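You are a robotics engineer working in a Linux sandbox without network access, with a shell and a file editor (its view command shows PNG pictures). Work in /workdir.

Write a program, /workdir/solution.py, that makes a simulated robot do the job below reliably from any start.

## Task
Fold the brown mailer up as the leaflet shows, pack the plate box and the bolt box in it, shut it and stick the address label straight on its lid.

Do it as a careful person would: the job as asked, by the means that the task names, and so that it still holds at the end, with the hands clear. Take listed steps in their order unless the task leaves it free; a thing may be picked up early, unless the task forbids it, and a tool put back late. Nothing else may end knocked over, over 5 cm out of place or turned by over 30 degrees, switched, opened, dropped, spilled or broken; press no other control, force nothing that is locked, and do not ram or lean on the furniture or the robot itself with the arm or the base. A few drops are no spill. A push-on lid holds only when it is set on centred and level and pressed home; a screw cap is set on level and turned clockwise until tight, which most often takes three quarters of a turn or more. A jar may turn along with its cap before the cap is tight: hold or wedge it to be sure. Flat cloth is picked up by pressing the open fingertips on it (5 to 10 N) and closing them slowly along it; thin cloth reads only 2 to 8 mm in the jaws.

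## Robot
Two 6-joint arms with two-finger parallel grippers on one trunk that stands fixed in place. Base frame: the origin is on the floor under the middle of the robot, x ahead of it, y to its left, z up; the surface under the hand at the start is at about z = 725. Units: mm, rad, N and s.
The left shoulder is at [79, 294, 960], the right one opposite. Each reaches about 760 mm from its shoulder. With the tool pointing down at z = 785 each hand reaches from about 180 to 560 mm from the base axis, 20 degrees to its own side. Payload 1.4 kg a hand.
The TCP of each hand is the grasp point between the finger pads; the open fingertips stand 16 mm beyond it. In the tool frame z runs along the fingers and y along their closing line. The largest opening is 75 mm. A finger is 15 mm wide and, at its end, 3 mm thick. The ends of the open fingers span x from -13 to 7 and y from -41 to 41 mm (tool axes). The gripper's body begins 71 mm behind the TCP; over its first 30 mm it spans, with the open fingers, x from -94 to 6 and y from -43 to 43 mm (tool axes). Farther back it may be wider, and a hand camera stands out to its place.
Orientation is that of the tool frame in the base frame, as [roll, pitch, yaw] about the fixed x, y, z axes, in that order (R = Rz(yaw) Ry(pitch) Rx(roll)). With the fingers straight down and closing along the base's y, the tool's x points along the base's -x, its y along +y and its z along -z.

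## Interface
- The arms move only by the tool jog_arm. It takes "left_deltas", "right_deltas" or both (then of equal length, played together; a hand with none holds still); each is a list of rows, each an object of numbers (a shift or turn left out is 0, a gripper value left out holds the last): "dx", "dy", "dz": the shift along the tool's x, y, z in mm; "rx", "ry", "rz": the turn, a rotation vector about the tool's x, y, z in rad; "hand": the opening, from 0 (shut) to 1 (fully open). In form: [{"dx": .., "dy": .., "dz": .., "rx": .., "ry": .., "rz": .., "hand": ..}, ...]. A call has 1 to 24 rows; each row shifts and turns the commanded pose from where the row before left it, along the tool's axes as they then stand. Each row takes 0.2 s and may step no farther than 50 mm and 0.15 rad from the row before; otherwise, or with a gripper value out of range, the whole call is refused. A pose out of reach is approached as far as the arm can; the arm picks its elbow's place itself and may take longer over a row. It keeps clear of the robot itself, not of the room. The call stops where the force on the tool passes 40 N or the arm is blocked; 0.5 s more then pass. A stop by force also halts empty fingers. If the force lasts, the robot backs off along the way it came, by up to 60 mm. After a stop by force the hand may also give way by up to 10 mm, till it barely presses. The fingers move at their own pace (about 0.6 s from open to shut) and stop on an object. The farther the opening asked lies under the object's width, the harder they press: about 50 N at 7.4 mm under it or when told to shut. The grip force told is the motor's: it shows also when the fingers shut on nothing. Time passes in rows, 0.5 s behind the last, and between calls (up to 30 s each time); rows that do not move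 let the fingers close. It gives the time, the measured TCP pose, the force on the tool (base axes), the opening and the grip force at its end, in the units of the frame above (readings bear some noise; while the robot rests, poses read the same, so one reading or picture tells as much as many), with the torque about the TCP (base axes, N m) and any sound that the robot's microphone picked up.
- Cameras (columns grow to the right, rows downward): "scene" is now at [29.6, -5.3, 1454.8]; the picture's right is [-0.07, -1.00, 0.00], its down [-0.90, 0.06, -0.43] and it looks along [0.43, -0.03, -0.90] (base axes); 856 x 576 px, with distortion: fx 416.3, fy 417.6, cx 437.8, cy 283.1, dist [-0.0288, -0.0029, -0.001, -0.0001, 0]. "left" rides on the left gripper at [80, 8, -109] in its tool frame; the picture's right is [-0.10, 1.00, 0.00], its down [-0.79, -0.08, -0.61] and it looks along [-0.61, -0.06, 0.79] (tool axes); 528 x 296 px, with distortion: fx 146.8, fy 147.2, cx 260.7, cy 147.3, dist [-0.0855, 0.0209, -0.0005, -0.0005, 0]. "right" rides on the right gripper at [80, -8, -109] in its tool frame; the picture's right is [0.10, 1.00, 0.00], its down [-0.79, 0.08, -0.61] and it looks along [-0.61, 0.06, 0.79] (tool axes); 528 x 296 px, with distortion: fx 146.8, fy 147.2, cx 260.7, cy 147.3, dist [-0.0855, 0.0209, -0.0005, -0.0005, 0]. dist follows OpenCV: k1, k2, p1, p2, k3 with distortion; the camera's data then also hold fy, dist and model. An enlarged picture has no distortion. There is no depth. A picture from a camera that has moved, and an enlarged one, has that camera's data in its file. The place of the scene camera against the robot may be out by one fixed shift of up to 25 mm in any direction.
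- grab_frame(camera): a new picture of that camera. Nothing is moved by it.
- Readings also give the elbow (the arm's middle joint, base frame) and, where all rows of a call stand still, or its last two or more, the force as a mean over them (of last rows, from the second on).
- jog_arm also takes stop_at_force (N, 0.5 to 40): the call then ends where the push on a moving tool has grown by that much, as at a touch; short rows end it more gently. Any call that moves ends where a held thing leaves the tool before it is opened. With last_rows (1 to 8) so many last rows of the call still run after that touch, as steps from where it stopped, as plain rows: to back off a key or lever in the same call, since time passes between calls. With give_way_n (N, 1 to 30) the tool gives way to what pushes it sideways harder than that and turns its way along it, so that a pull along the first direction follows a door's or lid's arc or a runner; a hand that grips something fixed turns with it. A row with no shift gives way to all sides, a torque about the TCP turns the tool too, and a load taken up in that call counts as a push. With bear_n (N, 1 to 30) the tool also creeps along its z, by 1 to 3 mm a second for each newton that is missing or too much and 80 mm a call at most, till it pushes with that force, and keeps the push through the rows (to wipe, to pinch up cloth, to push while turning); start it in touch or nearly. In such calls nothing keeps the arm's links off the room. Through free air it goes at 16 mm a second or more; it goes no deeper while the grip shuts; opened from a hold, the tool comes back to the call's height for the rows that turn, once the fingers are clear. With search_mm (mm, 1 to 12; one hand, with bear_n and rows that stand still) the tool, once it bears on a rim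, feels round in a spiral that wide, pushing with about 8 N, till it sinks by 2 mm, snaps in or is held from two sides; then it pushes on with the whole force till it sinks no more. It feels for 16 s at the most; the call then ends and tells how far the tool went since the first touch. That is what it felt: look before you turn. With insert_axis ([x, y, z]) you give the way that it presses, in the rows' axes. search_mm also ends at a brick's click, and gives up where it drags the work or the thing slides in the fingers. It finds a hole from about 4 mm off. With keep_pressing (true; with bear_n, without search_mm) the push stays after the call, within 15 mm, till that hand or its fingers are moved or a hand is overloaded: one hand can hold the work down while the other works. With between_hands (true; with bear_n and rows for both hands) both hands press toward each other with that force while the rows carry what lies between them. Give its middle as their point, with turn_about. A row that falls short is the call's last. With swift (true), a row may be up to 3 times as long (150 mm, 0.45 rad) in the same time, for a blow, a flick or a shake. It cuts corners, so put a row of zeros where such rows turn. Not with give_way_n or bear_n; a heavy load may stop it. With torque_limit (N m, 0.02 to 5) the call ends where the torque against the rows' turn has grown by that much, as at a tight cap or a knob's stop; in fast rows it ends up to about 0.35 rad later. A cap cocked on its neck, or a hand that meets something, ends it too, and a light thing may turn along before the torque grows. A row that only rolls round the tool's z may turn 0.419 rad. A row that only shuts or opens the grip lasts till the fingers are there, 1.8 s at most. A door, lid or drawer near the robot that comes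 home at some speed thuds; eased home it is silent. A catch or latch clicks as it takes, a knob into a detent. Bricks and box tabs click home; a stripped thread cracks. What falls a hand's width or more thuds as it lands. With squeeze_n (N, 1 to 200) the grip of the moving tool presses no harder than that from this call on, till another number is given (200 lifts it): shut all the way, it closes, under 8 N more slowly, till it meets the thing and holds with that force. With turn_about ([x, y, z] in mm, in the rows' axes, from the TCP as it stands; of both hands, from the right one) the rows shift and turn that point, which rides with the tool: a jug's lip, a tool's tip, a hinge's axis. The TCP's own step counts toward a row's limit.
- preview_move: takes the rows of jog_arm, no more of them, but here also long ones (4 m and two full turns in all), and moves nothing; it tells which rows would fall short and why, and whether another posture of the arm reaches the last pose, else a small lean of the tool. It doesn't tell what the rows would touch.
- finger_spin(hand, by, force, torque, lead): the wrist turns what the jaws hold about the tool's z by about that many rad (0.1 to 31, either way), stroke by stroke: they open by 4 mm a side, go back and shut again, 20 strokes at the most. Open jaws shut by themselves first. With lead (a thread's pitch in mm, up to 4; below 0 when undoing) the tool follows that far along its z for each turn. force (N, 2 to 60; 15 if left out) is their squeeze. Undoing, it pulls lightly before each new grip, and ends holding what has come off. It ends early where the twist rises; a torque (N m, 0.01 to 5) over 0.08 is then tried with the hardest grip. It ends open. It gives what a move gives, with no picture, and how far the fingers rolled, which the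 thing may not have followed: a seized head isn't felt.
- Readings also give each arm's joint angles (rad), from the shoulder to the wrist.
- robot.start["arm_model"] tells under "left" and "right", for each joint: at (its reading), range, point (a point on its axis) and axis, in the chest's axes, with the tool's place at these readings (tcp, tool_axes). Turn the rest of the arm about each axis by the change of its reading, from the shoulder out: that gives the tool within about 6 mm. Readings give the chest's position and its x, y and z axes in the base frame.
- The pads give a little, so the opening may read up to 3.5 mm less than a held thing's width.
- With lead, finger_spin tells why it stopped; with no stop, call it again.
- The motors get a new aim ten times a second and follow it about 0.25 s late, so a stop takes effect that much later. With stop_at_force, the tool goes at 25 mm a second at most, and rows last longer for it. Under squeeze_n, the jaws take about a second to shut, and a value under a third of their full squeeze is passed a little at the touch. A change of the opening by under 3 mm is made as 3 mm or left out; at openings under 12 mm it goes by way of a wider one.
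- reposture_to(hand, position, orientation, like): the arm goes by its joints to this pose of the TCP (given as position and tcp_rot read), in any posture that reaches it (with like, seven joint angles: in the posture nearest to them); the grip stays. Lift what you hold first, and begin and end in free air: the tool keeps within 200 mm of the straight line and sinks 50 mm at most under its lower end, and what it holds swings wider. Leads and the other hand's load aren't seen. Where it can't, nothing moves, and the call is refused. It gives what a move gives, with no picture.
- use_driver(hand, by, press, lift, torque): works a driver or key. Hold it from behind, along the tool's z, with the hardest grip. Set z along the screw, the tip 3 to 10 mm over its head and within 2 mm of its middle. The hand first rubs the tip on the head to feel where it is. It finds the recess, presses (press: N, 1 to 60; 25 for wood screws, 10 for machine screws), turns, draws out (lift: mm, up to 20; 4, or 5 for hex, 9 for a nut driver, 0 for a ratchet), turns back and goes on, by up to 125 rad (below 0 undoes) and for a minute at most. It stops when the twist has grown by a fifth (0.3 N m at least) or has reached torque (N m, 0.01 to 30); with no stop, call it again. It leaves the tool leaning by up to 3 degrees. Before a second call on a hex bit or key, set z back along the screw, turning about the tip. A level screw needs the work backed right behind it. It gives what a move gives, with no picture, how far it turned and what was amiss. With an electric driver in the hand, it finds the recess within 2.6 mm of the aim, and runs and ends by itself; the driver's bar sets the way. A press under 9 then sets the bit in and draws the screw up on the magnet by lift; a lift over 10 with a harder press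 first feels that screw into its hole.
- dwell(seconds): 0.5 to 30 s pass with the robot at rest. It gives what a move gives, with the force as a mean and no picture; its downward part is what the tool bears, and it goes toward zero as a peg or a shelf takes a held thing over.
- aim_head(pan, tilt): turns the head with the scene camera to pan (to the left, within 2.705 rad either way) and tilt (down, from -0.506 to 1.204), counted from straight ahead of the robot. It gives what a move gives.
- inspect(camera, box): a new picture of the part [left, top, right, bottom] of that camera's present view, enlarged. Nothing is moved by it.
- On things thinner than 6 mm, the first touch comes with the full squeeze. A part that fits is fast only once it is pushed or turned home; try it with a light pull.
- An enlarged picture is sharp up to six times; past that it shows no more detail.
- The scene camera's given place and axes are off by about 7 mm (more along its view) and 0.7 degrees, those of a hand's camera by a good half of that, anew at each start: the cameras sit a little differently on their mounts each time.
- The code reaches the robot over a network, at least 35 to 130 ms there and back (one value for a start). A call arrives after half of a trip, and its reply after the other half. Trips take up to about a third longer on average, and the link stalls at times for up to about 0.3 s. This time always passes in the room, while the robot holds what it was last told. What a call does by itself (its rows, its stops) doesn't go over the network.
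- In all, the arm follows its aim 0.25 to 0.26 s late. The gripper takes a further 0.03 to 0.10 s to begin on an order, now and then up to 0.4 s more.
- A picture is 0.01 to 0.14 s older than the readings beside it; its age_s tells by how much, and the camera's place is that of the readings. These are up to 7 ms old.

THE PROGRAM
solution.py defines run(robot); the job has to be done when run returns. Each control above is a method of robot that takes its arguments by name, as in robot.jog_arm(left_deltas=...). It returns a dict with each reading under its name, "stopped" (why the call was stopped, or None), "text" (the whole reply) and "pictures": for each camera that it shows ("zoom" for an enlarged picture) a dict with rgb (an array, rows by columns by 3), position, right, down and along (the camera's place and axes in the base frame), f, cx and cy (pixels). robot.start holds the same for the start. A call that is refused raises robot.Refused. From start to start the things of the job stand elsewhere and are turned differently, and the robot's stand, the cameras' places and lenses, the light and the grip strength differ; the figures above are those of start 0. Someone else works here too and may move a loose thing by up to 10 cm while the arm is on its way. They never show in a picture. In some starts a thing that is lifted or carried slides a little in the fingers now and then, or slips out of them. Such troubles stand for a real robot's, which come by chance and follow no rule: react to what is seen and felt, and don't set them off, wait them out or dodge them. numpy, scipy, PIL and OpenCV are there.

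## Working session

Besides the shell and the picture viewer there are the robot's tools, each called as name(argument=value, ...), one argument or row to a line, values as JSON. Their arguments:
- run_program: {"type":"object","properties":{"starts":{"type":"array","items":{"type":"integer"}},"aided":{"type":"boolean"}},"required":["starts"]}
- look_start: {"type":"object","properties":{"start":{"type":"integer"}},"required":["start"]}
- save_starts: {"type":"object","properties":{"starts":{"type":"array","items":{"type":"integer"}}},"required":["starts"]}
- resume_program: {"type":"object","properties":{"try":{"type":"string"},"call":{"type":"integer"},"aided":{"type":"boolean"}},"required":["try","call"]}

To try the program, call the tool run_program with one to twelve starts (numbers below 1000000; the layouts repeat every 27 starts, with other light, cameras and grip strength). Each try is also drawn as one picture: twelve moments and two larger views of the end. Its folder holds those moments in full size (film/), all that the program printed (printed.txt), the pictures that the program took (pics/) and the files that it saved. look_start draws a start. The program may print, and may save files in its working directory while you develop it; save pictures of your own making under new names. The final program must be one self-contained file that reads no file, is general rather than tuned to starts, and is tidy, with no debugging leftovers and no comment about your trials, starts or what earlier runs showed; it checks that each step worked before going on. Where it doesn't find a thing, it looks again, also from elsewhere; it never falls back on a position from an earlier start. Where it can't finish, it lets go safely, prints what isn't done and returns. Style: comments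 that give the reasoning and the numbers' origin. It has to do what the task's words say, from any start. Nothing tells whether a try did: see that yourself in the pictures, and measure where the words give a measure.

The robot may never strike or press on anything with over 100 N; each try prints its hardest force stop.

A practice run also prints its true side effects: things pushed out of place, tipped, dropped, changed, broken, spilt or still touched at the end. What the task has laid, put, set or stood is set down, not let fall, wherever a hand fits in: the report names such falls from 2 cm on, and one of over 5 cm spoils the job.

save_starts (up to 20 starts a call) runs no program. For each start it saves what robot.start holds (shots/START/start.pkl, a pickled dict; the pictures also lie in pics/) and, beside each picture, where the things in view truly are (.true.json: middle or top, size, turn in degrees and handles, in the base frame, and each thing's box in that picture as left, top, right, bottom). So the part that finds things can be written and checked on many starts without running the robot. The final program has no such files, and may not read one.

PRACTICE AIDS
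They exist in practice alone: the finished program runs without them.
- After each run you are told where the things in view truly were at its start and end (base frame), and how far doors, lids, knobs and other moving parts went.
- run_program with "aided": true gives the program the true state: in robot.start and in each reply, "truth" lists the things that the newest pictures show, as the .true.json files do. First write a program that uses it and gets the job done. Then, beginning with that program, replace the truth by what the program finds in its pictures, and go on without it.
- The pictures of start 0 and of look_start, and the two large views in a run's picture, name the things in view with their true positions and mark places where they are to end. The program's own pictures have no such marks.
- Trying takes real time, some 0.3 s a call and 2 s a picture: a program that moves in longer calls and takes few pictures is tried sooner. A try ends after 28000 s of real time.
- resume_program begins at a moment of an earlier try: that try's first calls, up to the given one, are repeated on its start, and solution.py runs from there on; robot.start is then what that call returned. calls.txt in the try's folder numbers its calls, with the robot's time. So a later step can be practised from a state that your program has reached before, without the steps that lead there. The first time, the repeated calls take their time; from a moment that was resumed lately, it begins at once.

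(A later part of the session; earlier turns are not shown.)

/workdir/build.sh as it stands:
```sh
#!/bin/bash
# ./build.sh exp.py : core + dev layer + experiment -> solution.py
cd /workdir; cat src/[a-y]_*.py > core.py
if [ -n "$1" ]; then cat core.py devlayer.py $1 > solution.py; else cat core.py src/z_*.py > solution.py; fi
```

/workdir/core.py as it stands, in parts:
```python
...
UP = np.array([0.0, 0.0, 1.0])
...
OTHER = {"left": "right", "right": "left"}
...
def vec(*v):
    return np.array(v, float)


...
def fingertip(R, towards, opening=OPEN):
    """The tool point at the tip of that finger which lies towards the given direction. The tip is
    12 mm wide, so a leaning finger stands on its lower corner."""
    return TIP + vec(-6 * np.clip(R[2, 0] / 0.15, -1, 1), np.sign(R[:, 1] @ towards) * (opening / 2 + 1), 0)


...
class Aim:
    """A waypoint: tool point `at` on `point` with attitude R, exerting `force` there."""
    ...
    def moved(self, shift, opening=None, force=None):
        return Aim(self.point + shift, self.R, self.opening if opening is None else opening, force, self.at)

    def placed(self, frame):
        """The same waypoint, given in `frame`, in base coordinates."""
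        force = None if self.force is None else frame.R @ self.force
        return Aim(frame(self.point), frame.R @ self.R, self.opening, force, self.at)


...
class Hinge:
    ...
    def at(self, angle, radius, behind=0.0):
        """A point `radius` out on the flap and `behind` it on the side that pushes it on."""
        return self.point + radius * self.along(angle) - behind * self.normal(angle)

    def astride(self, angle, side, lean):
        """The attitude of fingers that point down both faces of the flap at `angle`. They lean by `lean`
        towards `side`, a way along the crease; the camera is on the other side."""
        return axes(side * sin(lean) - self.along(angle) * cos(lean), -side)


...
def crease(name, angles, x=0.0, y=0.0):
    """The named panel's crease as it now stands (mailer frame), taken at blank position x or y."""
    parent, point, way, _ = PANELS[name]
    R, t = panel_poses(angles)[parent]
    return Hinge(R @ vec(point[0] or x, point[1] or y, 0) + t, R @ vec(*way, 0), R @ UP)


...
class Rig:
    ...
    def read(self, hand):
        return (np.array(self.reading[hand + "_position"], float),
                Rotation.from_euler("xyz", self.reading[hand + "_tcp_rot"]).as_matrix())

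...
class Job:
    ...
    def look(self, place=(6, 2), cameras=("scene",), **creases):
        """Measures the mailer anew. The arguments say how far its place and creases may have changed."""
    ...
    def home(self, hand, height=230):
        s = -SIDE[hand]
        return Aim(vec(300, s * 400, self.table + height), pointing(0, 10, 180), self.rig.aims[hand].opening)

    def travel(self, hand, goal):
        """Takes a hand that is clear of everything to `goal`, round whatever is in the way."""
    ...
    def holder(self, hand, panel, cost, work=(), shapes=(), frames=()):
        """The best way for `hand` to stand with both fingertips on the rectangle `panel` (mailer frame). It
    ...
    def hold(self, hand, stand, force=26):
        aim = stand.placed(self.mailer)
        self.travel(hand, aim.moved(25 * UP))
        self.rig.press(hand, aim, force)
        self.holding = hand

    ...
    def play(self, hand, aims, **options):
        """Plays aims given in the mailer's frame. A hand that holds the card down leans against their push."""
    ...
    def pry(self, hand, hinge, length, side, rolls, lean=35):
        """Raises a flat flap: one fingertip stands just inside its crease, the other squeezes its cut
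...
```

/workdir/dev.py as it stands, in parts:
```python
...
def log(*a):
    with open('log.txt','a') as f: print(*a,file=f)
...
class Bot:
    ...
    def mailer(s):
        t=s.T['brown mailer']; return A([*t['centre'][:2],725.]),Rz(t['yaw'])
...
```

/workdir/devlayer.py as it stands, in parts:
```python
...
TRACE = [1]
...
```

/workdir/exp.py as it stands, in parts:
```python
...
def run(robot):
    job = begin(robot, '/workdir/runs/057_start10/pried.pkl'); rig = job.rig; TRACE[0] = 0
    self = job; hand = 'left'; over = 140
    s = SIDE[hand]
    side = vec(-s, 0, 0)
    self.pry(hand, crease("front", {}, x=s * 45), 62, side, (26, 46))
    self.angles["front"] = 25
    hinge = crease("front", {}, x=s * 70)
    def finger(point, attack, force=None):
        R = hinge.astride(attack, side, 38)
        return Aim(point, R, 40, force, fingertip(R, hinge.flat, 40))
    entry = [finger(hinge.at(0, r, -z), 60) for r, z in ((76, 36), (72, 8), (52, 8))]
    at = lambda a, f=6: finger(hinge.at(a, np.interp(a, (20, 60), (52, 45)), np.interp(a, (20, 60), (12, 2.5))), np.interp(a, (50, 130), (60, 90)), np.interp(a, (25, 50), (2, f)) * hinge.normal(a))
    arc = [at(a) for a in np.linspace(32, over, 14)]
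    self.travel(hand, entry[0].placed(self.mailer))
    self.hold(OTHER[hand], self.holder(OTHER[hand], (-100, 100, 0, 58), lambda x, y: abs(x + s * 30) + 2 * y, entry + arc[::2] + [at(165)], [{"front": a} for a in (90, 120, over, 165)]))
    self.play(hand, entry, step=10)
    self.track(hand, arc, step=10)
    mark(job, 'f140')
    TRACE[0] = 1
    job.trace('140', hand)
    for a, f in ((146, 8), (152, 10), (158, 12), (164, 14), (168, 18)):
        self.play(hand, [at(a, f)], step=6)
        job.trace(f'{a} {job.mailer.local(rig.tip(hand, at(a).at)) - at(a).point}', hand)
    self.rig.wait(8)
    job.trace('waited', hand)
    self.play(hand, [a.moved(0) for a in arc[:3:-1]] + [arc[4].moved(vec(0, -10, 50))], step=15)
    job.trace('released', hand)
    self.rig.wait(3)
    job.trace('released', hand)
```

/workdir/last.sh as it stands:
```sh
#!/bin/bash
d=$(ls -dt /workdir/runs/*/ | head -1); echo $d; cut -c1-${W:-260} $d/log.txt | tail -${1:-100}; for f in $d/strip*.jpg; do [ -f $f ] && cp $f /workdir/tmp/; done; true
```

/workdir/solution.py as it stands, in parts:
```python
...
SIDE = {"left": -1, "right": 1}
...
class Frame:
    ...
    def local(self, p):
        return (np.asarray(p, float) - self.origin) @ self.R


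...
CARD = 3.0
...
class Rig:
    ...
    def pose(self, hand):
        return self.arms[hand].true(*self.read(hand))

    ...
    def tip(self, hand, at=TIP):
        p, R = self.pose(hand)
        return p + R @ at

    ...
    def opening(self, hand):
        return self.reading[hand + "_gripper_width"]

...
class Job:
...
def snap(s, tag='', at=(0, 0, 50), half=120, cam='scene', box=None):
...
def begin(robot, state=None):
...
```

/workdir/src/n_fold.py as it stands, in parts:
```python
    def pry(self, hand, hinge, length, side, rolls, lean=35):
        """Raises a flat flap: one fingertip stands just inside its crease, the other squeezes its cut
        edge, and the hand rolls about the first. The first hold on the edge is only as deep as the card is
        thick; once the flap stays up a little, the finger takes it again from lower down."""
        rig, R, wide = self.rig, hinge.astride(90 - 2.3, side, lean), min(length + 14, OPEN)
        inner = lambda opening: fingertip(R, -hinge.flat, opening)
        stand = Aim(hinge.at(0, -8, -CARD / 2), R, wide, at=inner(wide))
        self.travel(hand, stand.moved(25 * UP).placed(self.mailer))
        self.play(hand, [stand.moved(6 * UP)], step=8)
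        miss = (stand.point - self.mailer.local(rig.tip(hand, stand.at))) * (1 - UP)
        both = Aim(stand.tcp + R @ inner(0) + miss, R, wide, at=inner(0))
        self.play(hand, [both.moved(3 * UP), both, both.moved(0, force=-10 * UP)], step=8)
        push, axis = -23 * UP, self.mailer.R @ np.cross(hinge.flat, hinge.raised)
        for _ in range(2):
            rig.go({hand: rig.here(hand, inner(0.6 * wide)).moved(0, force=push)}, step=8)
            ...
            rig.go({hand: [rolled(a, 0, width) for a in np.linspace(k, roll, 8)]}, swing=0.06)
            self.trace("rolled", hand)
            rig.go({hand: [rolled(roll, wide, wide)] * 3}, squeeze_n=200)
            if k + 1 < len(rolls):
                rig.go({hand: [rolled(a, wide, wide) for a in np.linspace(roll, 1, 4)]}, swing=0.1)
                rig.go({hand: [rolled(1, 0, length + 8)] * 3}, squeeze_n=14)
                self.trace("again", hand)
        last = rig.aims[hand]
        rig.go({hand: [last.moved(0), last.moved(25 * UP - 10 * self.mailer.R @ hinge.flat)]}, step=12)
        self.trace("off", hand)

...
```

View /workdir/tmp/a.jpg

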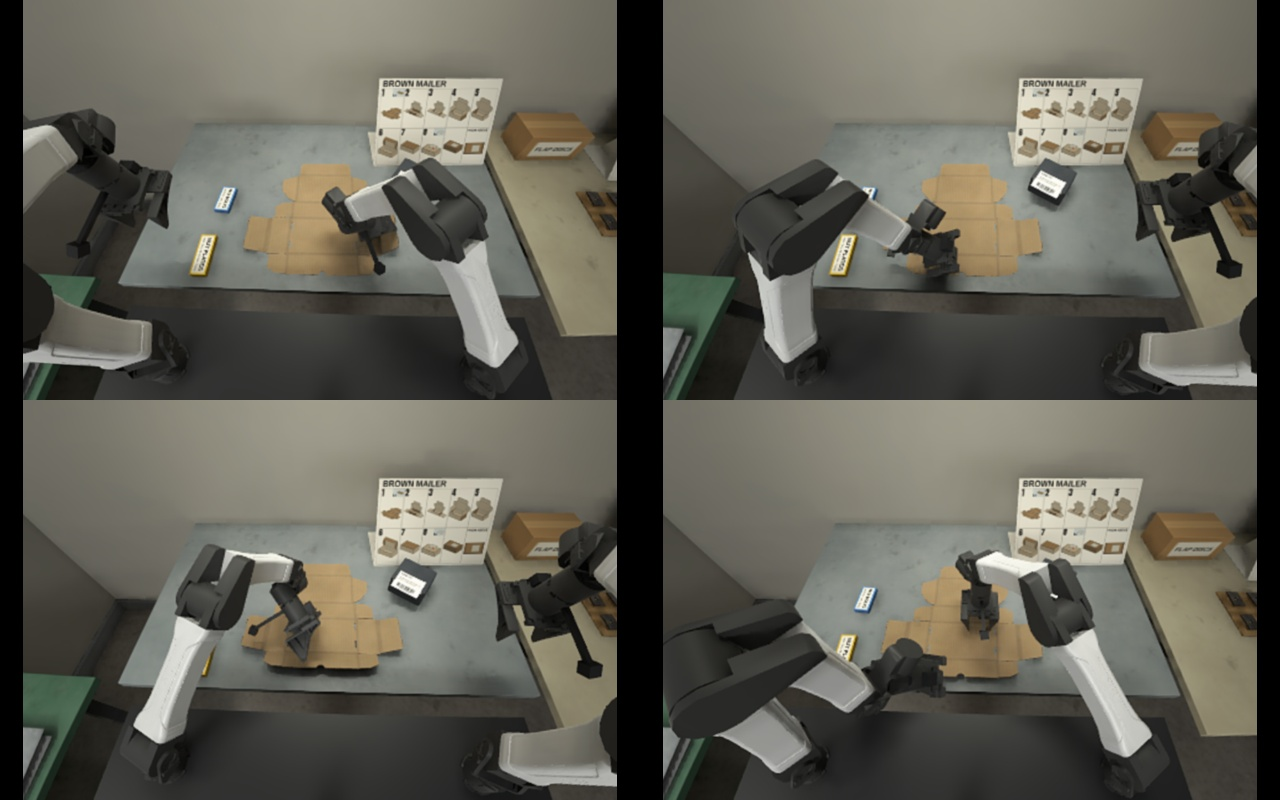

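```bash
cd /workdir && python3 - <<'EOF'
s=open('exp.py').read()
s=s.replace("""    self.pry(hand, crease("front", {}, x=s * 45), 62, side, (26, 46))
    self.angles["front"] = 25
""","""    TRACE[0] = 1
    self.pry(hand, crease("front", {}, x=s * 45), 62, side, (26, 46))
    TRACE[0] = 0
    self.angles["front"] = 22
    self.travel(hand, self.home(hand)); self.look(place=(15, 3), front=8)
""")
open('exp.py','w').write(s)
EOF
./build.sh exp.py && python3 dry.py 10 'WARN|holder|attempt [0-9][0-9]|NEAR|pusher'
```

```text
WARN pry:1046 left margin 0.56 cmd -0.10 gap 385
WARN pry:1047 left margin 0.57 cmd -0.07 gap 399
WARN travel:939 left margin -0.00 cmd -0.02 gap 338
   holder right free 20 at [47. 18.  3.] z [ -0.  -0. -10.] x [ -0. -10.   0.]
WARN run:1436 left margin -0.00 cmd -0.02 gap 93
dry ok 33 calls 90 s; cpu 0.8
```

resume_program(
  try="057_start10",
  call=108,
  aided=true,
)

```text
start 10: the program ran to its end; ended at 272 s after 49 calls; force stops 0; side effects: none; picture: runs/065_start10/film.png
truly, at the start (base frame, mm): brown mailer middle [394.0, 21.0, 726.0], turned -90.0 degrees; plate box middle [336.0, 366.0, 735.0], turned -179.0 degrees; brown mailer inside top [398.0, 21.0, 728.0], turned -90.0 degrees; bolt box middle [536.0, 351.0, 734.0], turned 176.0 degrees; address label middle [570.0, -256.0, 800.0], turned -124.0 degrees; brown mailer left inner wall middle [394.0, 230.0, 726.0], turned to 0.0 degrees (shut 90.0, open 0.0); brown mailer left wall top middle [394.0, 196.0, 726.0], turned to 0.0 degrees (shut 90.0, open 0.0); brown mailer left outer wall middle [394.0, 161.0, 726.0], turned to 0.0 degrees (shut 90.0, open 0.0); brown mailer right front ear middle [302.0, -111.0, 726.0], turned to -0.0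 degrees (shut 90.0, open 0.0); brown mailer front wall middle [301.0, 21.0, 726.0], turned to 0.0 degrees (shut 90.0, open 0.0); brown mailer left front ear middle [302.0, 153.0, 726.0], turned to -0.0 degrees (shut 90.0, open 0.0); brown mailer left back ear middle [486.0, 153.0, 726.0], turned to 0.0 degrees (shut 90.0, open 0.0); brown mailer right outer wall middle [394.0, -119.0, 726.0], turned to 0.0 degrees (shut 90.0, open 0.0); brown mailer right wall top middle [393.0, -154.0, 726.0], turned to 0.0 degrees (shut 90.0, open 0.0); brown mailer right inner wall middle [393.0, -188.0, 726.0], turned to 0.0 degrees (shut 90.0, open 0.0); brown mailer right back ear middle [485.0, -112.0, 726.0], turned to 0.0 degrees (shut 90.0, open 0.0)
truly, at the end (base frame, mm): brown mailer middle [460.0, 200.0, 737.0], turned -70.0 degrees; plate box middle [336.0, 366.0, 735.0], turned -179.0 degrees; brown mailer inside top [464.0, 202.0, 738.0], turned -70.0 degrees; bolt box middle [536.0, 351.0, 734.0], turned 176.0 degrees; address label middle [570.0, -256.0, 800.0], turned -124.0 degrees; brown mailer right front ear middle [422.0, 45.0, 734.0], turned to 1.3 degrees (shut 90.0, open 0.0); brown mailer right inner wall middle [532.0, 6.0, 739.0], turned to 20.5 degrees (shut 90.0, open 0.0); brown mailer right wall top middle [521.0, 37.0, 729.0], turned to -0.2 degrees (shut 90.0, open 0.0); brown mailer front wall middle [374.0, 168.0, 741.0], turned to 16.0 degrees (shut 90.0, open 0.0); brown mailer right outer wall middle [509.0, 69.0, 730.0], turned to 2.6 degrees (shut 90.0, open 0.0); brown mailer right back ear middle [592.0, 108.0, 732.0], turned to -0.0 degrees (shut 90.0, open 0.0); brown mailer left front ear middle [329.0, 292.0, 749.0], turned to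 -0.3 degrees (shut 90.0, open 0.0); brown mailer left outer wall middle [411.0, 331.0, 746.0], turned to 1.3 degrees (shut 90.0, open 0.0); brown mailer back wall middle [548.0, 233.0, 740.0], turned to -0.9 degrees (shut 90.0, open 0.0); label feeder middle [608.0, -281.0, 762.0], turned -124.0 degrees; brown mailer left wall top middle [399.0, 364.0, 749.0], turned to -0.4 degrees (shut 90.0, open 0.0)
truly, parts that move: brown mailer left inner wall turns from 90 (shut) to 0 (open) degrees: 0 at the start, 0 to 16 on the way, 15 at the end; brown mailer left wall top turns from 90 (shut) to 0 (open) degrees: 0 at the start, -0.4 to 0.1 on the way, -0.4 at the end; brown mailer left outer wall turns from 90 (shut) to 0 (open) degrees: 0 at the start, 0 to 9.6 on the way, 1.3 at the end; brown mailer right front ear turns from 90 (shut) to 0 (open) degrees: -0 at the start, -0 to 2.7 on the way, 1.3 at the end; brown mailer front wall turns from 90 (shut) to 0 (open) degrees: 0 at the start, 0 to 51.1 on the way, 16 at the end; brown mailer left front ear turns from 90 (shut) to 0 (open) degrees: -0 at the start, -0.3 to -0 on the way, -0.3 at the end; brown mailer left back ear turns from 90 (shut) to 0 (open) degrees: 0 at the start, -0.3 to 0 on the way, -0.3 at the end; brown mailer right outer wall turns from 90 (shut) to 0 (open) degrees: 0 at the start, 0 to 3.7 on the way, 2.6 at the end
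```

```bash
cd /workdir && W=220 ./last.sh 40 | grep -v travel
```

```text
/workdir/runs/065_start10/
SNAP 0 207s rolled w64 F[ 1. -2. 24.]: Linner=16 front=26 | [413.0, 16.0, 726.0] yaw -90 tilt 0
SNAP 1 211s again w64 F[ 0.  1. 23.]: Linner=16 front=7 | [412.0, 17.0, 727.0] yaw -90 tilt 0
SNAP 2 214s rolled w59 F[ 1. -3. 26.]: Linner=16 front=51 | [412.0, 17.0, 727.0] yaw -90 tilt 0
SNAP 3 218s off w75 F[-0. -1. -0.]: Linner=16 back=3 front=21 | [415.0, 17.0, 735.0] yaw -90 tilt 5
   look share 0.03 moved [11. -5.] -1.1 front=22~8.0 left top=7~1.5 left inner=9~1.5 right top=9~1.5 right inner=11~1.5
      true Linner=15 front=21 | err [ -67. -192.] -23.1 at [472.0, 202.0, 737.0]
   holder right free 20 at [47. 18.  3.] z [ -0.  -0. -10.] x [ -0. -10.   0.]
MARK f140 call 32 (+108)
SNAP 5 247s 140 w40 F[ 0. -1.  0.]: Rinner=20 Router=2 front=21 | [472.0, 202.0, 737.0] yaw -67 tilt 4
SNAP 6 249s 146 [-13.  26.  -8.] w40 F[-0. -1.  1.]: Rinner=20 Router=2 front=21 | [472.0, 202.0, 737.0] yaw -67 tilt 4
SNAP 7 250s 152 [-14.  25. -10.] w40 F[-0.  0.  1.]: Rfe=2 Rinner=20 Router=4 front=17 | [472.0, 202.0, 736.0] yaw -67 tilt 4
SNAP 8 252s 158 [-15.  22. -13.] w40 F[ 0. -2.  3.]: Louter=3 Rfe=2 Rinner=20 Router=3 front=11 | [472.0, 202.0, 737.0] yaw -67 tilt 5
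SNAP 9 253s 164 [-16.  19. -14.] w40 F[-0. -2.  5.]: Louter=5 Rfe=3 Rinner=20 Router=3 front=11 | [471.0, 202.0, 744.0] yaw -67 tilt 11
SNAP 10 255s 168 [-17.  18. -13.] w40 F[-0. -2. 10.]: Louter=9 Rfe=2 Rinner=20 Router=3 front=11 | [471.0, 202.0, 741.0] yaw -67 tilt 11
SNAP 11 264s waited w40 F[ 0. -1. 11.]: Louter=10 Rfe=2 Rinner=20 Router=3 front=11 | [471.0, 202.0, 741.0] yaw -67 tilt 11
SNAP 12 268s released w40 F[ 0.  0. -1.]: Rinner=20 Router=3 front=16 | [460.0, 200.0, 737.0] yaw -70 tilt 4
SNAP 13 272s released w40 F[ 0.  0. -1.]: Rinner=20 Router=3 front=16 | [460.0, 200.0, 737.0] yaw -70 tilt 4
```

```bash
cd /workdir && python3 -c "
import cv2,numpy as np
im=cv2.imread('runs/065_start10/strip0.jpg')
cv2.imwrite('tmp/a.jpg',im[:323])"
```

```text
(no output)
```

View /workdir/tmp/a.jpg

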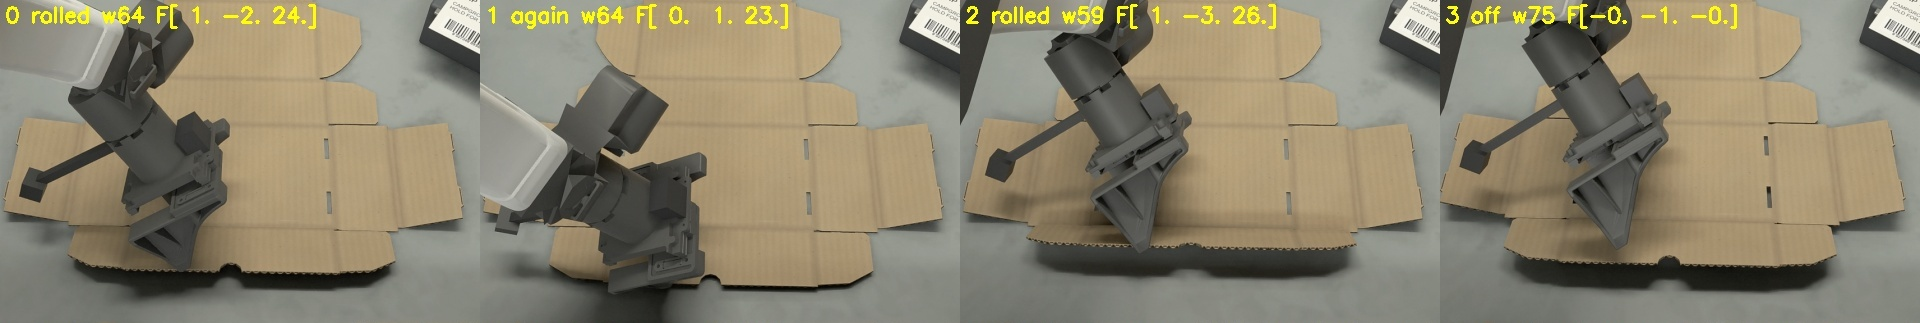

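```bash
cd /workdir
python3 - <<'EOF'
s=open('exp.py').read()
a=s.index("    TRACE[0] = 1\n    self.pry"); b=s.index("    hinge = crease(\"front\", {}, x=s * 70)")
s=s[:a]+s[b:]
a=s.index("    self.travel(hand, entry[0]"); b=s.index("    self.play(hand, entry, step=10)")
s=s[:a]+"""    ph = crease("front", {}, x=s * 45)
    pr = [Aim(ph.at(0, -8, -1.5), R, 75, at=fingertip(R, -ph.flat)) for R in (ph.astride(88 + a, side, 35) for a in (0, 15, 30, 46))]
    self.hold(OTHER[hand], self.holder(OTHER[hand], (-100, 100, 0, 58), lambda x, y: abs(x + s * 30) + 2 * y, pr + entry + arc[::2] + [at(165)], [{"front": a} for a in (90, 120, over, 165)]))
    TRACE[0] = 1
    self.pry(hand, ph, 62, side, (26, 46))
    TRACE[0] = 0
    self.angles["front"] = 22
    self.travel(hand, entry[0].placed(self.mailer))
"""+s[b:]
open('exp.py','w').write(s)
EOF
./build.sh exp.py && python3 dry.py 10 'WARN|holder|attempt [0-9][0-9]|NEAR|pusher'
```

```text
   holder right free 5 at [61. 34.  3.] z [ -1.  -2. -10.] x [-5. -8.  2.]
WARN travel:939 right margin 0.15 cmd 0.03 gap 361
WARN hold:990 right margin 0.17 cmd 0.05 gap 367
WARN pry:1046 left margin 0.56 cmd -0.10 gap 59
WARN pry:1047 left margin 0.57 cmd -0.07 gap 142
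   travel left attempt 119 free -3 need 11
WARN travel:939 left margin -0.00 cmd -0.02 gap 69
WARN run:1437 left margin -0.00 cmd -0.02 gap 96
dry ok 32 calls 88 s; cpu 1.5
```

```bash
cd /workdir && python3 - <<'EOF'
s=open('exp.py').read()
s=s.replace("    self.travel(hand, entry[0].placed(self.mailer))\n","    self.play(hand, [pr[2].moved(45 * UP), pr[0].moved(vec(0, -10, 50)), entry[0].moved(15 * UP)], step=20)\n")
open('exp.py','w').write(s)
EOF
./build.sh exp.py && python3 dry.py 10 'WARN|holder|attempt [0-9][0-9]|NEAR|pusher'
```

```text
   holder right free 5 at [61. 34.  3.] z [ -1.  -2. -10.] x [-5. -8.  2.]
WARN travel:939 right margin 0.15 cmd 0.03 gap 361
WARN hold:990 right margin 0.17 cmd 0.05 gap 367
WARN pry:1046 left margin 0.56 cmd -0.10 gap 59
WARN pry:1047 left margin 0.57 cmd -0.07 gap 142
WARN run:1436 left margin -0.00 cmd -0.02 gap 57
WARN run:1437 left margin -0.00 cmd -0.02 gap 96
dry ok 31 calls 87 s; cpu 1.4
```

resume_program(
  try="057_start10",
  call=108,
  aided=true,
)

```text
start 10: the program ran to its end; ended at 229 s after 23 calls; force stops 1, the hardest at 54 N; side effects: kit box is still touched; picture: runs/066_start10/film.png
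truly, at the start (base frame, mm): brown mailer middle [394.0, 21.0, 726.0], turned -90.0 degrees; plate box middle [336.0, 366.0, 735.0], turned -179.0 degrees; brown mailer inside top [398.0, 21.0, 728.0], turned -90.0 degrees; bolt box middle [536.0, 351.0, 734.0], turned 176.0 degrees; address label middle [570.0, -256.0, 800.0], turned -124.0 degrees; brown mailer left inner wall middle [394.0, 230.0, 726.0], turned to 0.0 degrees (shut 90.0, open 0.0); brown mailer left wall top middle [394.0, 196.0, 726.0], turned to 0.0 degrees (shut 90.0, open 0.0); brown mailer left outer wall middle [394.0, 161.0, 726.0], turned to 0.0 degrees (shut 90.0, open 0.0); brown mailer right front ear middle [302.0, -111.0, 726.0], turned to -0.0 degrees (shut 90.0, open 0.0); brown mailer front wall middle [301.0, 21.0, 726.0], turned to 0.0 degrees (shut 90.0, open 0.0); brown mailer left front ear middle [302.0, 153.0, 726.0], turned to -0.0 degrees (shut 90.0, open 0.0); brown mailer left back ear middle [486.0, 153.0, 726.0], turned to 0.0 degrees (shut 90.0, open 0.0); brown mailer right outer wall middle [394.0, -119.0, 726.0], turned to 0.0 degrees (shut 90.0, open 0.0); brown mailer right wall top middle [393.0, -154.0, 726.0], turned to 0.0 degrees (shut 90.0, open 0.0); brown mailer right inner wall middle [393.0, -188.0, 726.0], turned to 0.0 degrees (shut 90.0, open 0.0); brown mailer right back ear middle [485.0, -112.0, 726.0], turned to 0.0 degrees (shut 90.0, open 0.0)
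truly, at the end (base frame, mm): brown mailer middle [419.0, 16.0, 726.0], turned -91.0 degrees; plate box middle [336.0, 366.0, 735.0], turned -179.0 degrees; brown mailer inside top [423.0, 16.0, 728.0], turned -91.0 degrees; bolt box middle [536.0, 351.0, 734.0], turned 176.0 degrees; address label middle [570.0, -256.0, 800.0], turned -124.0 degrees; brown mailer front wall middle [328.0, 18.0, 737.0], turned to 19.2 degrees (shut 90.0, open 0.0); brown mailer right outer wall middle [417.0, -124.0, 727.0], turned to 0.1 degrees (shut 90.0, open 0.0); brown mailer right back ear middle [508.0, -118.0, 727.0], turned to 1.1 degrees (shut 90.0, open 0.0); brown mailer back wall middle [512.0, 15.0, 727.0], turned to 0.1 degrees (shut 90.0, open 0.0); brown mailer left front ear middle [332.0, 150.0, 736.0], turned to -0.3 degrees (shut 90.0, open 0.0); brown mailer right wall top middle [416.0, -158.0, 727.0], turned to -0.2 degrees (shut 90.0, open 0.0); brown mailer left outer wall middle [422.0, 156.0, 727.0], turned to 0.3 degrees (shut 90.0, open 0.0); brown mailer right front ear middle [327.0, -114.0, 736.0], turned to -0.1 degrees (shut 90.0, open 0.0); brown mailer right inner wall middle [415.0, -191.0, 738.0], turned to 20.7 degrees (shut 90.0, open 0.0); brown mailer right lid wing middle [602.0, -107.0, 727.0], turned to 1.2 degrees (shut 90.0, open 0.0); brown mailer lid middle [604.0, 13.0, 727.0], turned to -0.1 degrees (shut 90.0, open 0.0)
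truly, parts that move: brown mailer left inner wall turns from 90 (shut) to 0 (open) degrees: 0 at the start, 0 to 16 on the way, 16 at the end; brown mailer left wall top turns from 90 (shut) to 0 (open) degrees: 0 at the start, 0 to 0.1 on the way, 0.1 at the end; brown mailer left outer wall turns from 90 (shut) to 0 (open) degrees: 0 at the start, 0 to 0.3 on the way, 0.3 at the end; brown mailer right front ear turns from 90 (shut) to 0 (open) degrees: -0 at the start, -0.1 to -0 on the way, -0.1 at the end; brown mailer front wall turns from 90 (shut) to 0 (open) degrees: 0 at the start, 0 to 51.6 on the way, 19.2 at the end; brown mailer left front ear turns from 90 (shut) to 0 (open) degrees: -0 at the start, -0.3 to -0 on the way, -0.3 at the end; brown mailer left back ear turns from 90 (shut) to 0 (open) degrees: 0 at the start, 0 to 0 on the way, 0 at the end; brown mailer right outer wall turns from 90 (shut) to 0 (open) degrees: 0 at the start, 0 to 1.5 on the way, 0.1 at the end
```

```bash
cd /workdir && W=220 ./last.sh 40 | grep -v travel
```

```text
/workdir/runs/066_start10/
   holder right free 5 at [61. 34.  3.] z [ -1.  -2. -10.] x [-5. -8.  2.]
SNAP 0 216s rolled w64 F[ 1. -2. 24.]: Rinner=21 front=26 | [415.0, 15.0, 726.0] yaw -90 tilt 0
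SNAP 1 220s again w64 F[ 1. -0. 21.]: Rinner=21 front=7 | [415.0, 15.0, 726.0] yaw -90 tilt 0
SNAP 2 223s rolled w59 F[-2. -1. 26.]: Rinner=21 front=52 | [415.0, 15.0, 726.0] yaw -90 tilt 0
SNAP 3 227s off w75 F[ 1. -3. -6.]: Rinner=21 back=2 front=22 | [418.0, 17.0, 730.0] yaw -91 tilt 2
228s stops so far: 1, the hardest at 54 N stopped in row 5 (right hand): the force on the tool passed its limit at 54 N (the readings are from after the stop); the commanded pose is now the measured one
CRASH Blocked('stopped in row 5 (right hand): the force on the tool passed its limit at 54 N (the readings are from after the stop); the commanded pose is now the measured one') run:1436 play:1020 go:1318 go:438
SNAP 4 228s crash: Rinner=21 front=19 | [419.0, 16.0, 726.0] yaw -91 tilt 0
```

```bash
cd /workdir && diff <(sed -n '/def pry/,/def track/p' runs/057_start10/solution.py) <(sed -n '/def pry/,/def track/p' src/n_fold.py); cat > exp.py <<'EOF'
@guarded
def run(robot):
    job = begin(robot, '/workdir/runs/057_start10/pried.pkl'); rig = job.rig; TRACE[0] = 2
    self = job; hand = 'left'
    s = SIDE[hand]
    side = vec(-s, 0, 0)
    ph = crease("front", {}, x=s * 45)
    def trace(job, tag, hand):
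        R = rig.pose(hand)[1]
        p = job.mailer.local(rig.tip(hand, fingertip(job.mailer.R.T @ R, -ph.flat, rig.opening(hand))))
        log(tag, 'inner tip', np.round(p * 10))
        job.snap(tag + f' w{rig.opening(hand):.0f}', cam=hand, box=[190, 100, 340, 200])
    Job.trace = trace
    _go = rig.go
    def go(*a, **k):
        _go(*a, **k)
        if ON[0]: trace(job, f'L{sys._getframe(1).f_lineno}', hand)
    ON = [0]
    rig.go = go
    _tr = job.travel
    def travel(*a):
        _tr(*a); ON[0] = 1
    job.travel = travel
    Job.trace = lambda *a: None
    self.pry(hand, ph, 62, side, (26, 46))
EOF
./build.sh exp.py && python3 dry.py 10 'WARN|holder|attempt [0-9][0-9]|NEAR|pusher'
```

```text
WARN go:1431 left margin 0.56 cmd -0.10 gap 385
WARN go:1431 left margin 0.57 cmd -0.07 gap 399
dry ok 13 calls 24 s; cpu 0.5
```

resume_program(
  try="057_start10",
  call=108,
  aided=true,
)

```text
start 10: the program ran to its end; ended at 219 s after 25 calls; force stops 0; side effects: none; picture: runs/067_start10/film.png
truly, at the start (base frame, mm): brown mailer middle [394.0, 21.0, 726.0], turned -90.0 degrees; plate box middle [336.0, 366.0, 735.0], turned -179.0 degrees; brown mailer inside top [398.0, 21.0, 728.0], turned -90.0 degrees; bolt box middle [536.0, 351.0, 734.0], turned 176.0 degrees; address label middle [570.0, -256.0, 800.0], turned -124.0 degrees; brown mailer left inner wall middle [394.0, 230.0, 726.0], turned to 0.0 degrees (shut 90.0, open 0.0); brown mailer left wall top middle [394.0, 196.0, 726.0], turned to 0.0 degrees (shut 90.0, open 0.0); brown mailer left outer wall middle [394.0, 161.0, 726.0], turned to 0.0 degrees (shut 90.0, open 0.0); brown mailer right front ear middle [302.0, -111.0, 726.0], turned to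 -0.0 degrees (shut 90.0, open 0.0); brown mailer front wall middle [301.0, 21.0, 726.0], turned to 0.0 degrees (shut 90.0, open 0.0); brown mailer left front ear middle [302.0, 153.0, 726.0], turned to -0.0 degrees (shut 90.0, open 0.0); brown mailer left back ear middle [486.0, 153.0, 726.0], turned to 0.0 degrees (shut 90.0, open 0.0); brown mailer right outer wall middle [394.0, -119.0, 726.0], turned to 0.0 degrees (shut 90.0, open 0.0); brown mailer right wall top middle [393.0, -154.0, 726.0], turned to 0.0 degrees (shut 90.0, open 0.0); brown mailer right inner wall middle [393.0, -188.0, 726.0], turned to 0.0 degrees (shut 90.0, open 0.0); brown mailer right back ear middle [485.0, -112.0, 726.0], turned to 0.0 degrees (shut 90.0, open 0.0)
truly, at the end (base frame, mm): brown mailer middle [413.0, 17.0, 727.0], turned -90.0 degrees; plate box middle [336.0, 366.0, 735.0], turned -179.0 degrees; brown mailer inside top [417.0, 17.0, 728.0], turned -90.0 degrees; bolt box middle [536.0, 351.0, 734.0], turned 176.0 degrees; address label middle [570.0, -256.0, 800.0], turned -124.0 degrees; brown mailer front wall middle [323.0, 16.0, 738.0], turned to 21.8 degrees (shut 90.0, open 0.0); brown mailer left front ear middle [323.0, 148.0, 738.0], turned to 0.0 degrees (shut 90.0, open 0.0); brown mailer left outer wall middle [412.0, 157.0, 727.0], turned to 0.0 degrees (shut 90.0, open 0.0); brown mailer left wall top middle [412.0, 191.0, 727.0], turned to 0.1 degrees (shut 90.0, open 0.0); brown mailer left inner wall middle [412.0, 225.0, 735.0], turned to 16.0 degrees (shut 90.0, open 0.0); brown mailer back wall middle [506.0, 17.0, 727.0], turned to -0.0 degrees (shut 90.0, open 0.0); brown mailer left back ear middle [504.0, 150.0, 727.0], turned to 0.0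 degrees (shut 90.0, open 0.0); brown mailer right front ear middle [325.0, -117.0, 738.0], turned to 0.0 degrees (shut 90.0, open 0.0); brown mailer right outer wall middle [414.0, -123.0, 727.0], turned to 0.0 degrees (shut 90.0, open 0.0); brown mailer right wall top middle [415.0, -158.0, 727.0], turned to -0.2 degrees (shut 90.0, open 0.0); brown mailer right back ear middle [506.0, -115.0, 727.0], turned to 0.0 degrees (shut 90.0, open 0.0)
truly, parts that move: brown mailer left inner wall turns from 90 (shut) to 0 (open) degrees: 0 at the start, 0 to 16 on the way, 16 at the end; brown mailer left wall top turns from 90 (shut) to 0 (open) degrees: 0 at the start, 0 to 0.1 on the way, 0.1 at the end; brown mailer left outer wall turns from 90 (shut) to 0 (open) degrees: 0 at the start, 0 to 0 on the way, 0 at the end; brown mailer right front ear turns from 90 (shut) to 0 (open) degrees: -0 at the start, -0 to -0 on the way, 0 at the end; brown mailer front wall turns from 90 (shut) to 0 (open) degrees: 0 at the start, 0 to 51.2 on the way, 21.8 at the end; brown mailer left front ear turns from 90 (shut) to 0 (open) degrees: -0 at the start, -0 to -0 on the way, 0 at the end; brown mailer left back ear turns from 90 (shut) to 0 (open) degrees: 0 at the start, 0 to 0 on the way, 0 at the end; brown mailer right outer wall turns from 90 (shut) to 0 (open) degrees: 0 at the start, 0 to 0.1 on the way, 0 at the end
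```

```bash
cd /workdir && W=160 ./last.sh 40 | grep -v travel
```

```text
/workdir/runs/067_start10/
L1020 inner tip [-457. -522.  128.]
SNAP 0 193s L1020 w75: Linner=16 | [415.0, 15.0, 727.0] yaw -90 tilt 0
L1020 inner tip [-501. -591.   14.]
SNAP 1 195s L1020 w75: Linner=16 | [415.0, 16.0, 727.0] yaw -90 tilt 0
L1036 inner tip [-529. -659.  -31.]
SNAP 2 198s L1036 w74: Linner=16 | [415.0, 16.0, 727.0] yaw -90 tilt 0
L1036 inner tip [-528. -663.  -33.]
SNAP 3 199s L1036 w74: Linner=16 | [415.0, 16.0, 727.0] yaw -90 tilt 0
L1037 inner tip [-532. -700.  -33.]
SNAP 4 205s L1037 w66: Linner=16 | [413.0, 16.0, 727.0] yaw -90 tilt 0
L1042 inner tip [-533. -624.  -15.]
SNAP 5 207s L1042 w65: Linner=16 front=27 | [413.0, 16.0, 726.0] yaw -90 tilt 0
L1044 inner tip [-543. -649.  -24.]
SNAP 6 209s L1044 w74: Linner=16 front=7 | [413.0, 16.0, 727.0] yaw -90 tilt 0
L1046 inner tip [-523. -709.  -35.]
SNAP 7 210s L1046 w75: Linner=16 front=7 | [413.0, 16.0, 727.0] yaw -90 tilt 0
L1047 inner tip [-546. -716.  -50.]
SNAP 8 212s L1047 w66: Linner=16 front=7 | [412.0, 17.0, 727.0] yaw -89 tilt 0
L1042 inner tip [-534. -657.  -12.]
SNAP 9 215s L1042 w59: Linner=16 front=51 | [413.0, 17.0, 727.0] yaw -90 tilt 0
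L1044 inner tip [-533. -660.  -15.]
SNAP 10 216s L1044 w73: Linner=16 front=22 | [413.0, 17.0, 727.0] yaw -90 tilt 0
L1050 inner tip [-535. -637.  207.]
SNAP 11 219s L1050 w75: Linner=16 front=22 | [413.0, 17.0, 727.0] yaw -90 tilt 0
```

View /workdir/runs/067_start10/strip0.jpg

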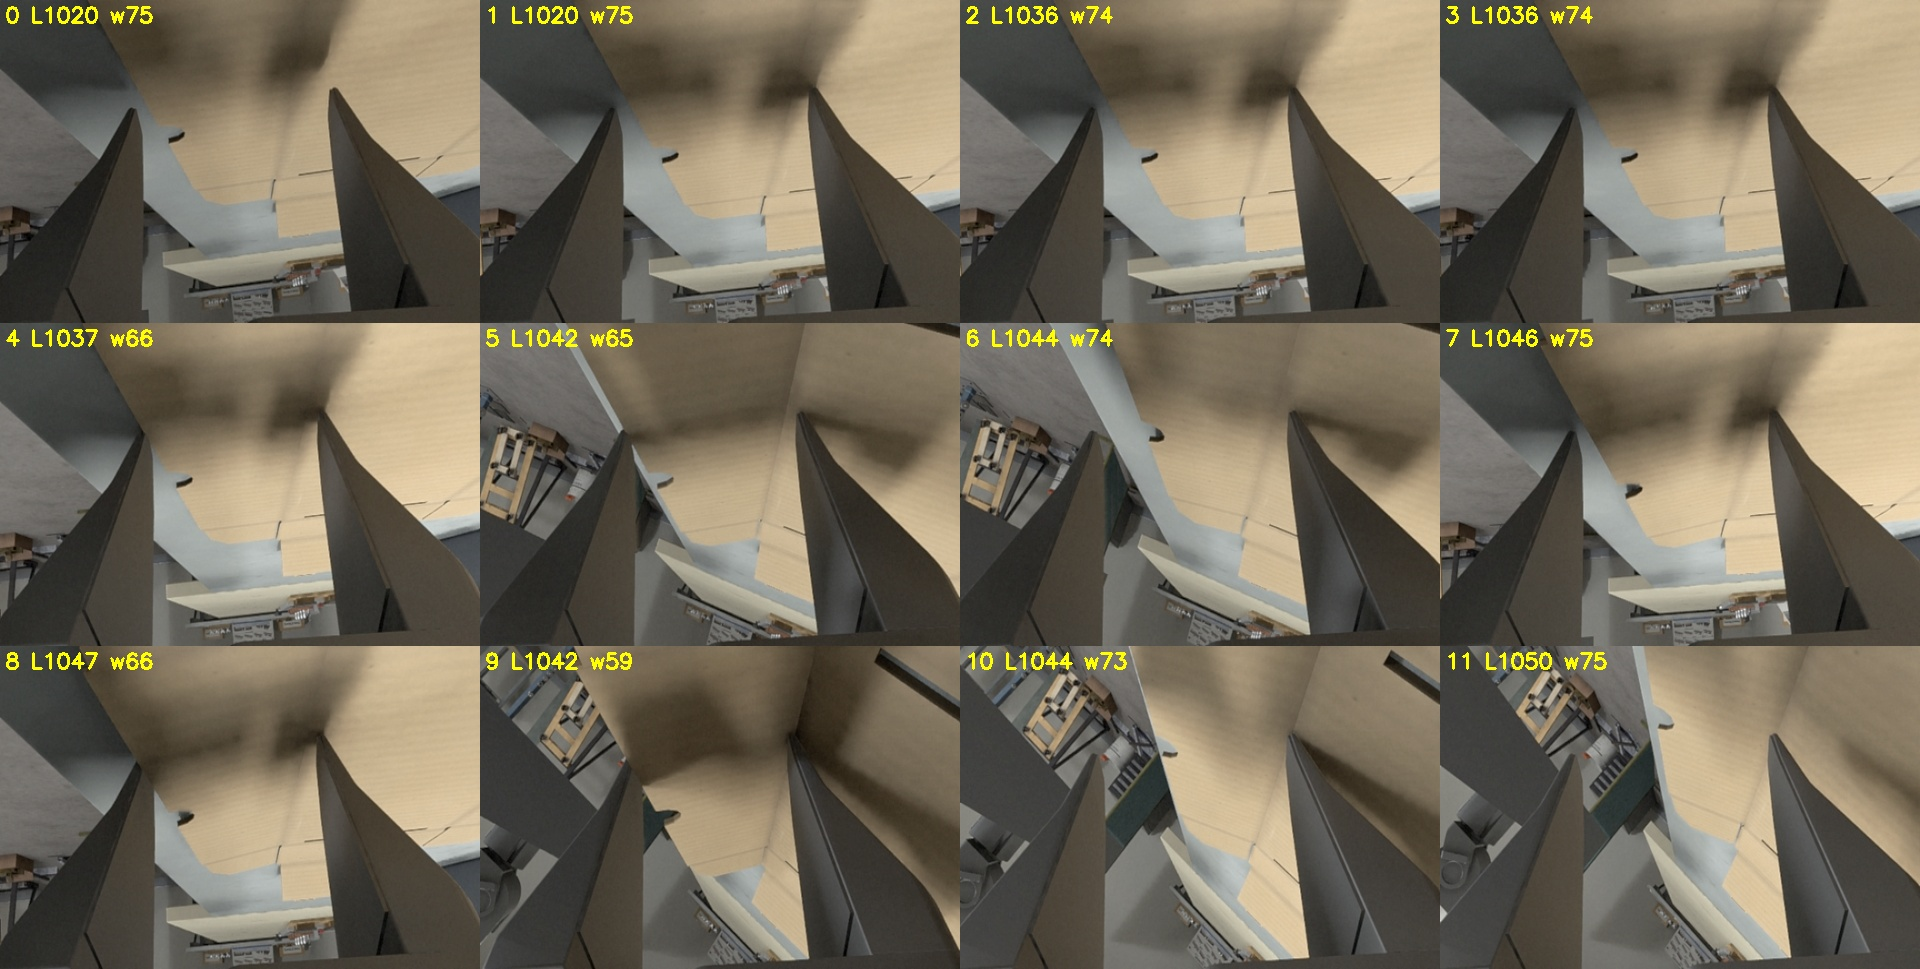

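```bash
cd /workdir && python3 - <<'EOF'
s=open('src/n_fold.py').read()
s=s.replace("last.moved(25 * UP - 10 * self.mailer.R @ hinge.flat)]}","last.moved(-30 * last.R[:, 2] - 6 * self.mailer.R @ hinge.flat)]}")
s=s.replace("hinge.at(0, -8, -CARD / 2), R, wide","hinge.at(0, -9, -CARD / 2), R, wide")
open('src/n_fold.py','w').write(s)
EOF
sed -n '/^@guarded/,$p' runs/066_start10/solution.py > exp.py; sed -i 's/\[pr\[2\].moved(45 \* UP), /[pr[2].moved(vec(-10, 10, 40)), /' exp.py; cat exp.py;  ./build.sh exp.py && python3 dry.py 10 'WARN|holder|attempt [0-9][0-9]|NEAR|pusher'
```

```text
@guarded
def run(robot):
    job = begin(robot, '/workdir/runs/057_start10/pried.pkl'); rig = job.rig; TRACE[0] = 0
    self = job; hand = 'left'; over = 140
    s = SIDE[hand]
    side = vec(-s, 0, 0)
    hinge = crease("front", {}, x=s * 70)
    def finger(point, attack, force=None):
        R = hinge.astride(attack, side, 38)
        return Aim(point, R, 40, force, fingertip(R, hinge.flat, 40))
    entry = [finger(hinge.at(0, r, -z), 60) for r, z in ((76, 36), (72, 8), (52, 8))]
    at = lambda a, f=6: finger(hinge.at(a, np.interp(a, (20, 60), (52, 45)), np.interp(a, (20, 60), (12, 2.5))), np.interp(a, (50, 130), (60, 90)), np.interp(a, (25, 50), (2, f)) * hinge.normal(a))
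    arc = [at(a) for a in np.linspace(32, over, 14)]
    ph = crease("front", {}, x=s * 45)
    pr = [Aim(ph.at(0, -8, -1.5), R, 75, at=fingertip(R, -ph.flat)) for R in (ph.astride(88 + a, side, 35) for a in (0, 15, 30, 46))]
    self.hold(OTHER[hand], self.holder(OTHER[hand], (-100, 100, 0, 58), lambda x, y: abs(x + s * 30) + 2 * y, pr + entry + arc[::2] + [at(165)], [{"front": a} for a in (90, 120, over, 165)]))
    TRACE[0] = 1
    self.pry(hand, ph, 62, side, (26, 46))
    TRACE[0] = 0
    self.angles["front"] = 22
    self.play(hand, [pr[2].moved(vec(-10, 10, 40)), pr[0].moved(vec(0, -10, 50)), entry[0].moved(15 * UP)], step=20)
    self.play(hand, entry, step=10)
    self.track(hand, arc, step=10)
    mark(job, 'f140')
    TRACE[0] = 1
    job.trace('140', hand)
    for a, f in ((146, 8), (152, 10), (158, 12), (164, 14), (168, 18)):
        self.play(hand, [at(a, f)], step=6)
        job.trace(f'{a} {job.mailer.local(rig.tip(hand, at(a).at)) - at(a).point}', hand)
    self.rig.wait(8)
    job.trace('waited', hand)
    self.play(hand, [a.moved(0) for a in arc[:3:-1]] + [arc[4].moved(vec(0, -10, 50))], step=15)
    job.trace('released', hand)
    self.rig.wait(3)
    job.trace('released', hand)
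   holder right free 5 at [61. 34.  3.] z [ -1.  -2. -10.] x [-5. -8.  2.]
WARN travel:939 right margin 0.15 cmd 0.03 gap 361
WARN hold:990 right margin 0.17 cmd 0.05 gap 367
NEAR pry:1036 left front 5 [-45. -68.   2.]
NEAR pry:1036 left front 5 [-45. -68.   2.]
WARN pry:1046 left margin 0.56 cmd -0.09 gap 58
WARN pry:1047 left margin 0.57 cmd -0.06 gap 141
WARN run:1436 left margin -0.00 cmd -0.02 gap 64
WARN run:1437 left margin -0.00 cmd -0.02 gap 96
dry ok 31 calls 87 s; cpu 1.5
```

resume_program(
  try="057_start10",
  call=108,
  aided=true,
)

```text
start 10: the program ran to its end; ended at 230 s after 23 calls; force stops 1, the hardest at 58 N; side effects: kit box is still touched; picture: runs/068_start10/film.png
truly, at the start (base frame, mm): brown mailer middle [394.0, 21.0, 726.0], turned -90.0 degrees; plate box middle [336.0, 366.0, 735.0], turned -179.0 degrees; brown mailer inside top [398.0, 21.0, 728.0], turned -90.0 degrees; bolt box middle [536.0, 351.0, 734.0], turned 176.0 degrees; address label middle [570.0, -256.0, 800.0], turned -124.0 degrees; brown mailer left inner wall middle [394.0, 230.0, 726.0], turned to 0.0 degrees (shut 90.0, open 0.0); brown mailer left wall top middle [394.0, 196.0, 726.0], turned to 0.0 degrees (shut 90.0, open 0.0); brown mailer left outer wall middle [394.0, 161.0, 726.0], turned to 0.0 degrees (shut 90.0, open 0.0); brown mailer right front ear middle [302.0, -111.0, 726.0], turned to -0.0 degrees (shut 90.0, open 0.0); brown mailer front wall middle [301.0, 21.0, 726.0], turned to 0.0 degrees (shut 90.0, open 0.0); brown mailer left front ear middle [302.0, 153.0, 726.0], turned to -0.0 degrees (shut 90.0, open 0.0); brown mailer left back ear middle [486.0, 153.0, 726.0], turned to 0.0 degrees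 (shut 90.0, open 0.0); brown mailer right outer wall middle [394.0, -119.0, 726.0], turned to 0.0 degrees (shut 90.0, open 0.0); brown mailer right wall top middle [393.0, -154.0, 726.0], turned to 0.0 degrees (shut 90.0, open 0.0); brown mailer right inner wall middle [393.0, -188.0, 726.0], turned to 0.0 degrees (shut 90.0, open 0.0); brown mailer right back ear middle [485.0, -112.0, 726.0], turned to 0.0 degrees (shut 90.0, open 0.0)
truly, at the end (base frame, mm): brown mailer middle [423.0, 18.0, 726.0], turned -93.0 degrees; plate box middle [336.0, 366.0, 735.0], turned -179.0 degrees; brown mailer inside top [427.0, 18.0, 728.0], turned -93.0 degrees; bolt box middle [536.0, 351.0, 734.0], turned 176.0 degrees; address label middle [570.0, -256.0, 800.0], turned -124.0 degrees; brown mailer front wall middle [332.0, 22.0, 738.0], turned to 21.0 degrees (shut 90.0, open 0.0); brown mailer right outer wall middle [416.0, -122.0, 727.0], turned to 0.2 degrees (shut 90.0, open 0.0); brown mailer back wall middle [516.0, 14.0, 727.0], turned to 0.0 degrees (shut 90.0, open 0.0); brown mailer right back ear middle [508.0, -118.0, 727.0], turned to 1.2 degrees (shut 90.0, open 0.0); brown mailer left front ear middle [339.0, 155.0, 737.0], turned to -0.3 degrees (shut 90.0, open 0.0); brown mailer right wall top middle [414.0, -156.0, 727.0], turned to -0.2 degrees (shut 90.0, open 0.0); brown mailer left outer wall middle [429.0, 158.0, 727.0], turned to 0.2 degrees (shut 90.0, open 0.0); brown mailer right front ear middle [327.0, -110.0, 737.0], turned to -0.1 degrees (shut 90.0, open 0.0); brown mailer right inner wall middle [413.0, -189.0, 738.0], turned to 20.7 degrees (shut 90.0, open 0.0); brown mailer right lid wing middle [602.0, -111.0, 727.0], turned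 to 1.3 degrees (shut 90.0, open 0.0); brown mailer left wall top middle [431.0, 193.0, 727.0], turned to -0.3 degrees (shut 90.0, open 0.0)
truly, parts that move: brown mailer left inner wall turns from 90 (shut) to 0 (open) degrees: 0 at the start, 0 to 16 on the way, 16 at the end; brown mailer left wall top turns from 90 (shut) to 0 (open) degrees: 0 at the start, -0.3 to 0.1 on the way, -0.3 at the end; brown mailer left outer wall turns from 90 (shut) to 0 (open) degrees: 0 at the start, 0 to 0.2 on the way, 0.2 at the end; brown mailer right front ear turns from 90 (shut) to 0 (open) degrees: -0 at the start, -0.1 to -0 on the way, -0.1 at the end; brown mailer front wall turns from 90 (shut) to 0 (open) degrees: 0 at the start, 0 to 52.3 on the way, 21 at the end; brown mailer left front ear turns from 90 (shut) to 0 (open) degrees: -0 at the start, -0.3 to -0 on the way, -0.3 at the end; brown mailer left back ear turns from 90 (shut) to 0 (open) degrees: 0 at the start, 0 to 0 on the way, 0 at the end; brown mailer right outer wall turns from 90 (shut) to 0 (open) degrees: 0 at the start, 0 to 0.2 on the way, 0.2 at the end
```

```bash
cd /workdir && W=200 ./last.sh 40 | grep -v travel
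```

```text
/workdir/runs/068_start10/
   holder right free 5 at [61. 34.  3.] z [ -1.  -2. -10.] x [-5. -8.  2.]
SNAP 0 216s rolled w66 F[ 1. -2. 24.]: Rinner=21 front=27 | [415.0, 15.0, 726.0] yaw -90 tilt 0
SNAP 1 221s again w66 F[ 0.  1. 21.]: Rinner=21 front=8 | [415.0, 15.0, 726.0] yaw -90 tilt 0
SNAP 2 224s rolled w59 F[-1. -0. 24.]: Rinner=21 front=52 | [415.0, 15.0, 726.0] yaw -90 tilt 0
SNAP 3 228s off w75 F[ 4. -4. -3.]: Rinner=21 front=23 | [420.0, 18.0, 727.0] yaw -92 tilt 1
230s stops so far: 1, the hardest at 58 N stopped in row 5 (right hand): the force on the tool passed its limit at 58 N (the readings are from after the stop); the commanded pose is now the measured o
CRASH Blocked('stopped in row 5 (right hand): the force on the tool passed its limit at 58 N (the readings are from after the stop); the commanded pose is now the measured one') run:1436 play:1020 go:
SNAP 4 230s crash: Rinner=21 front=21 | [423.0, 18.0, 726.0] yaw -93 tilt 0
```

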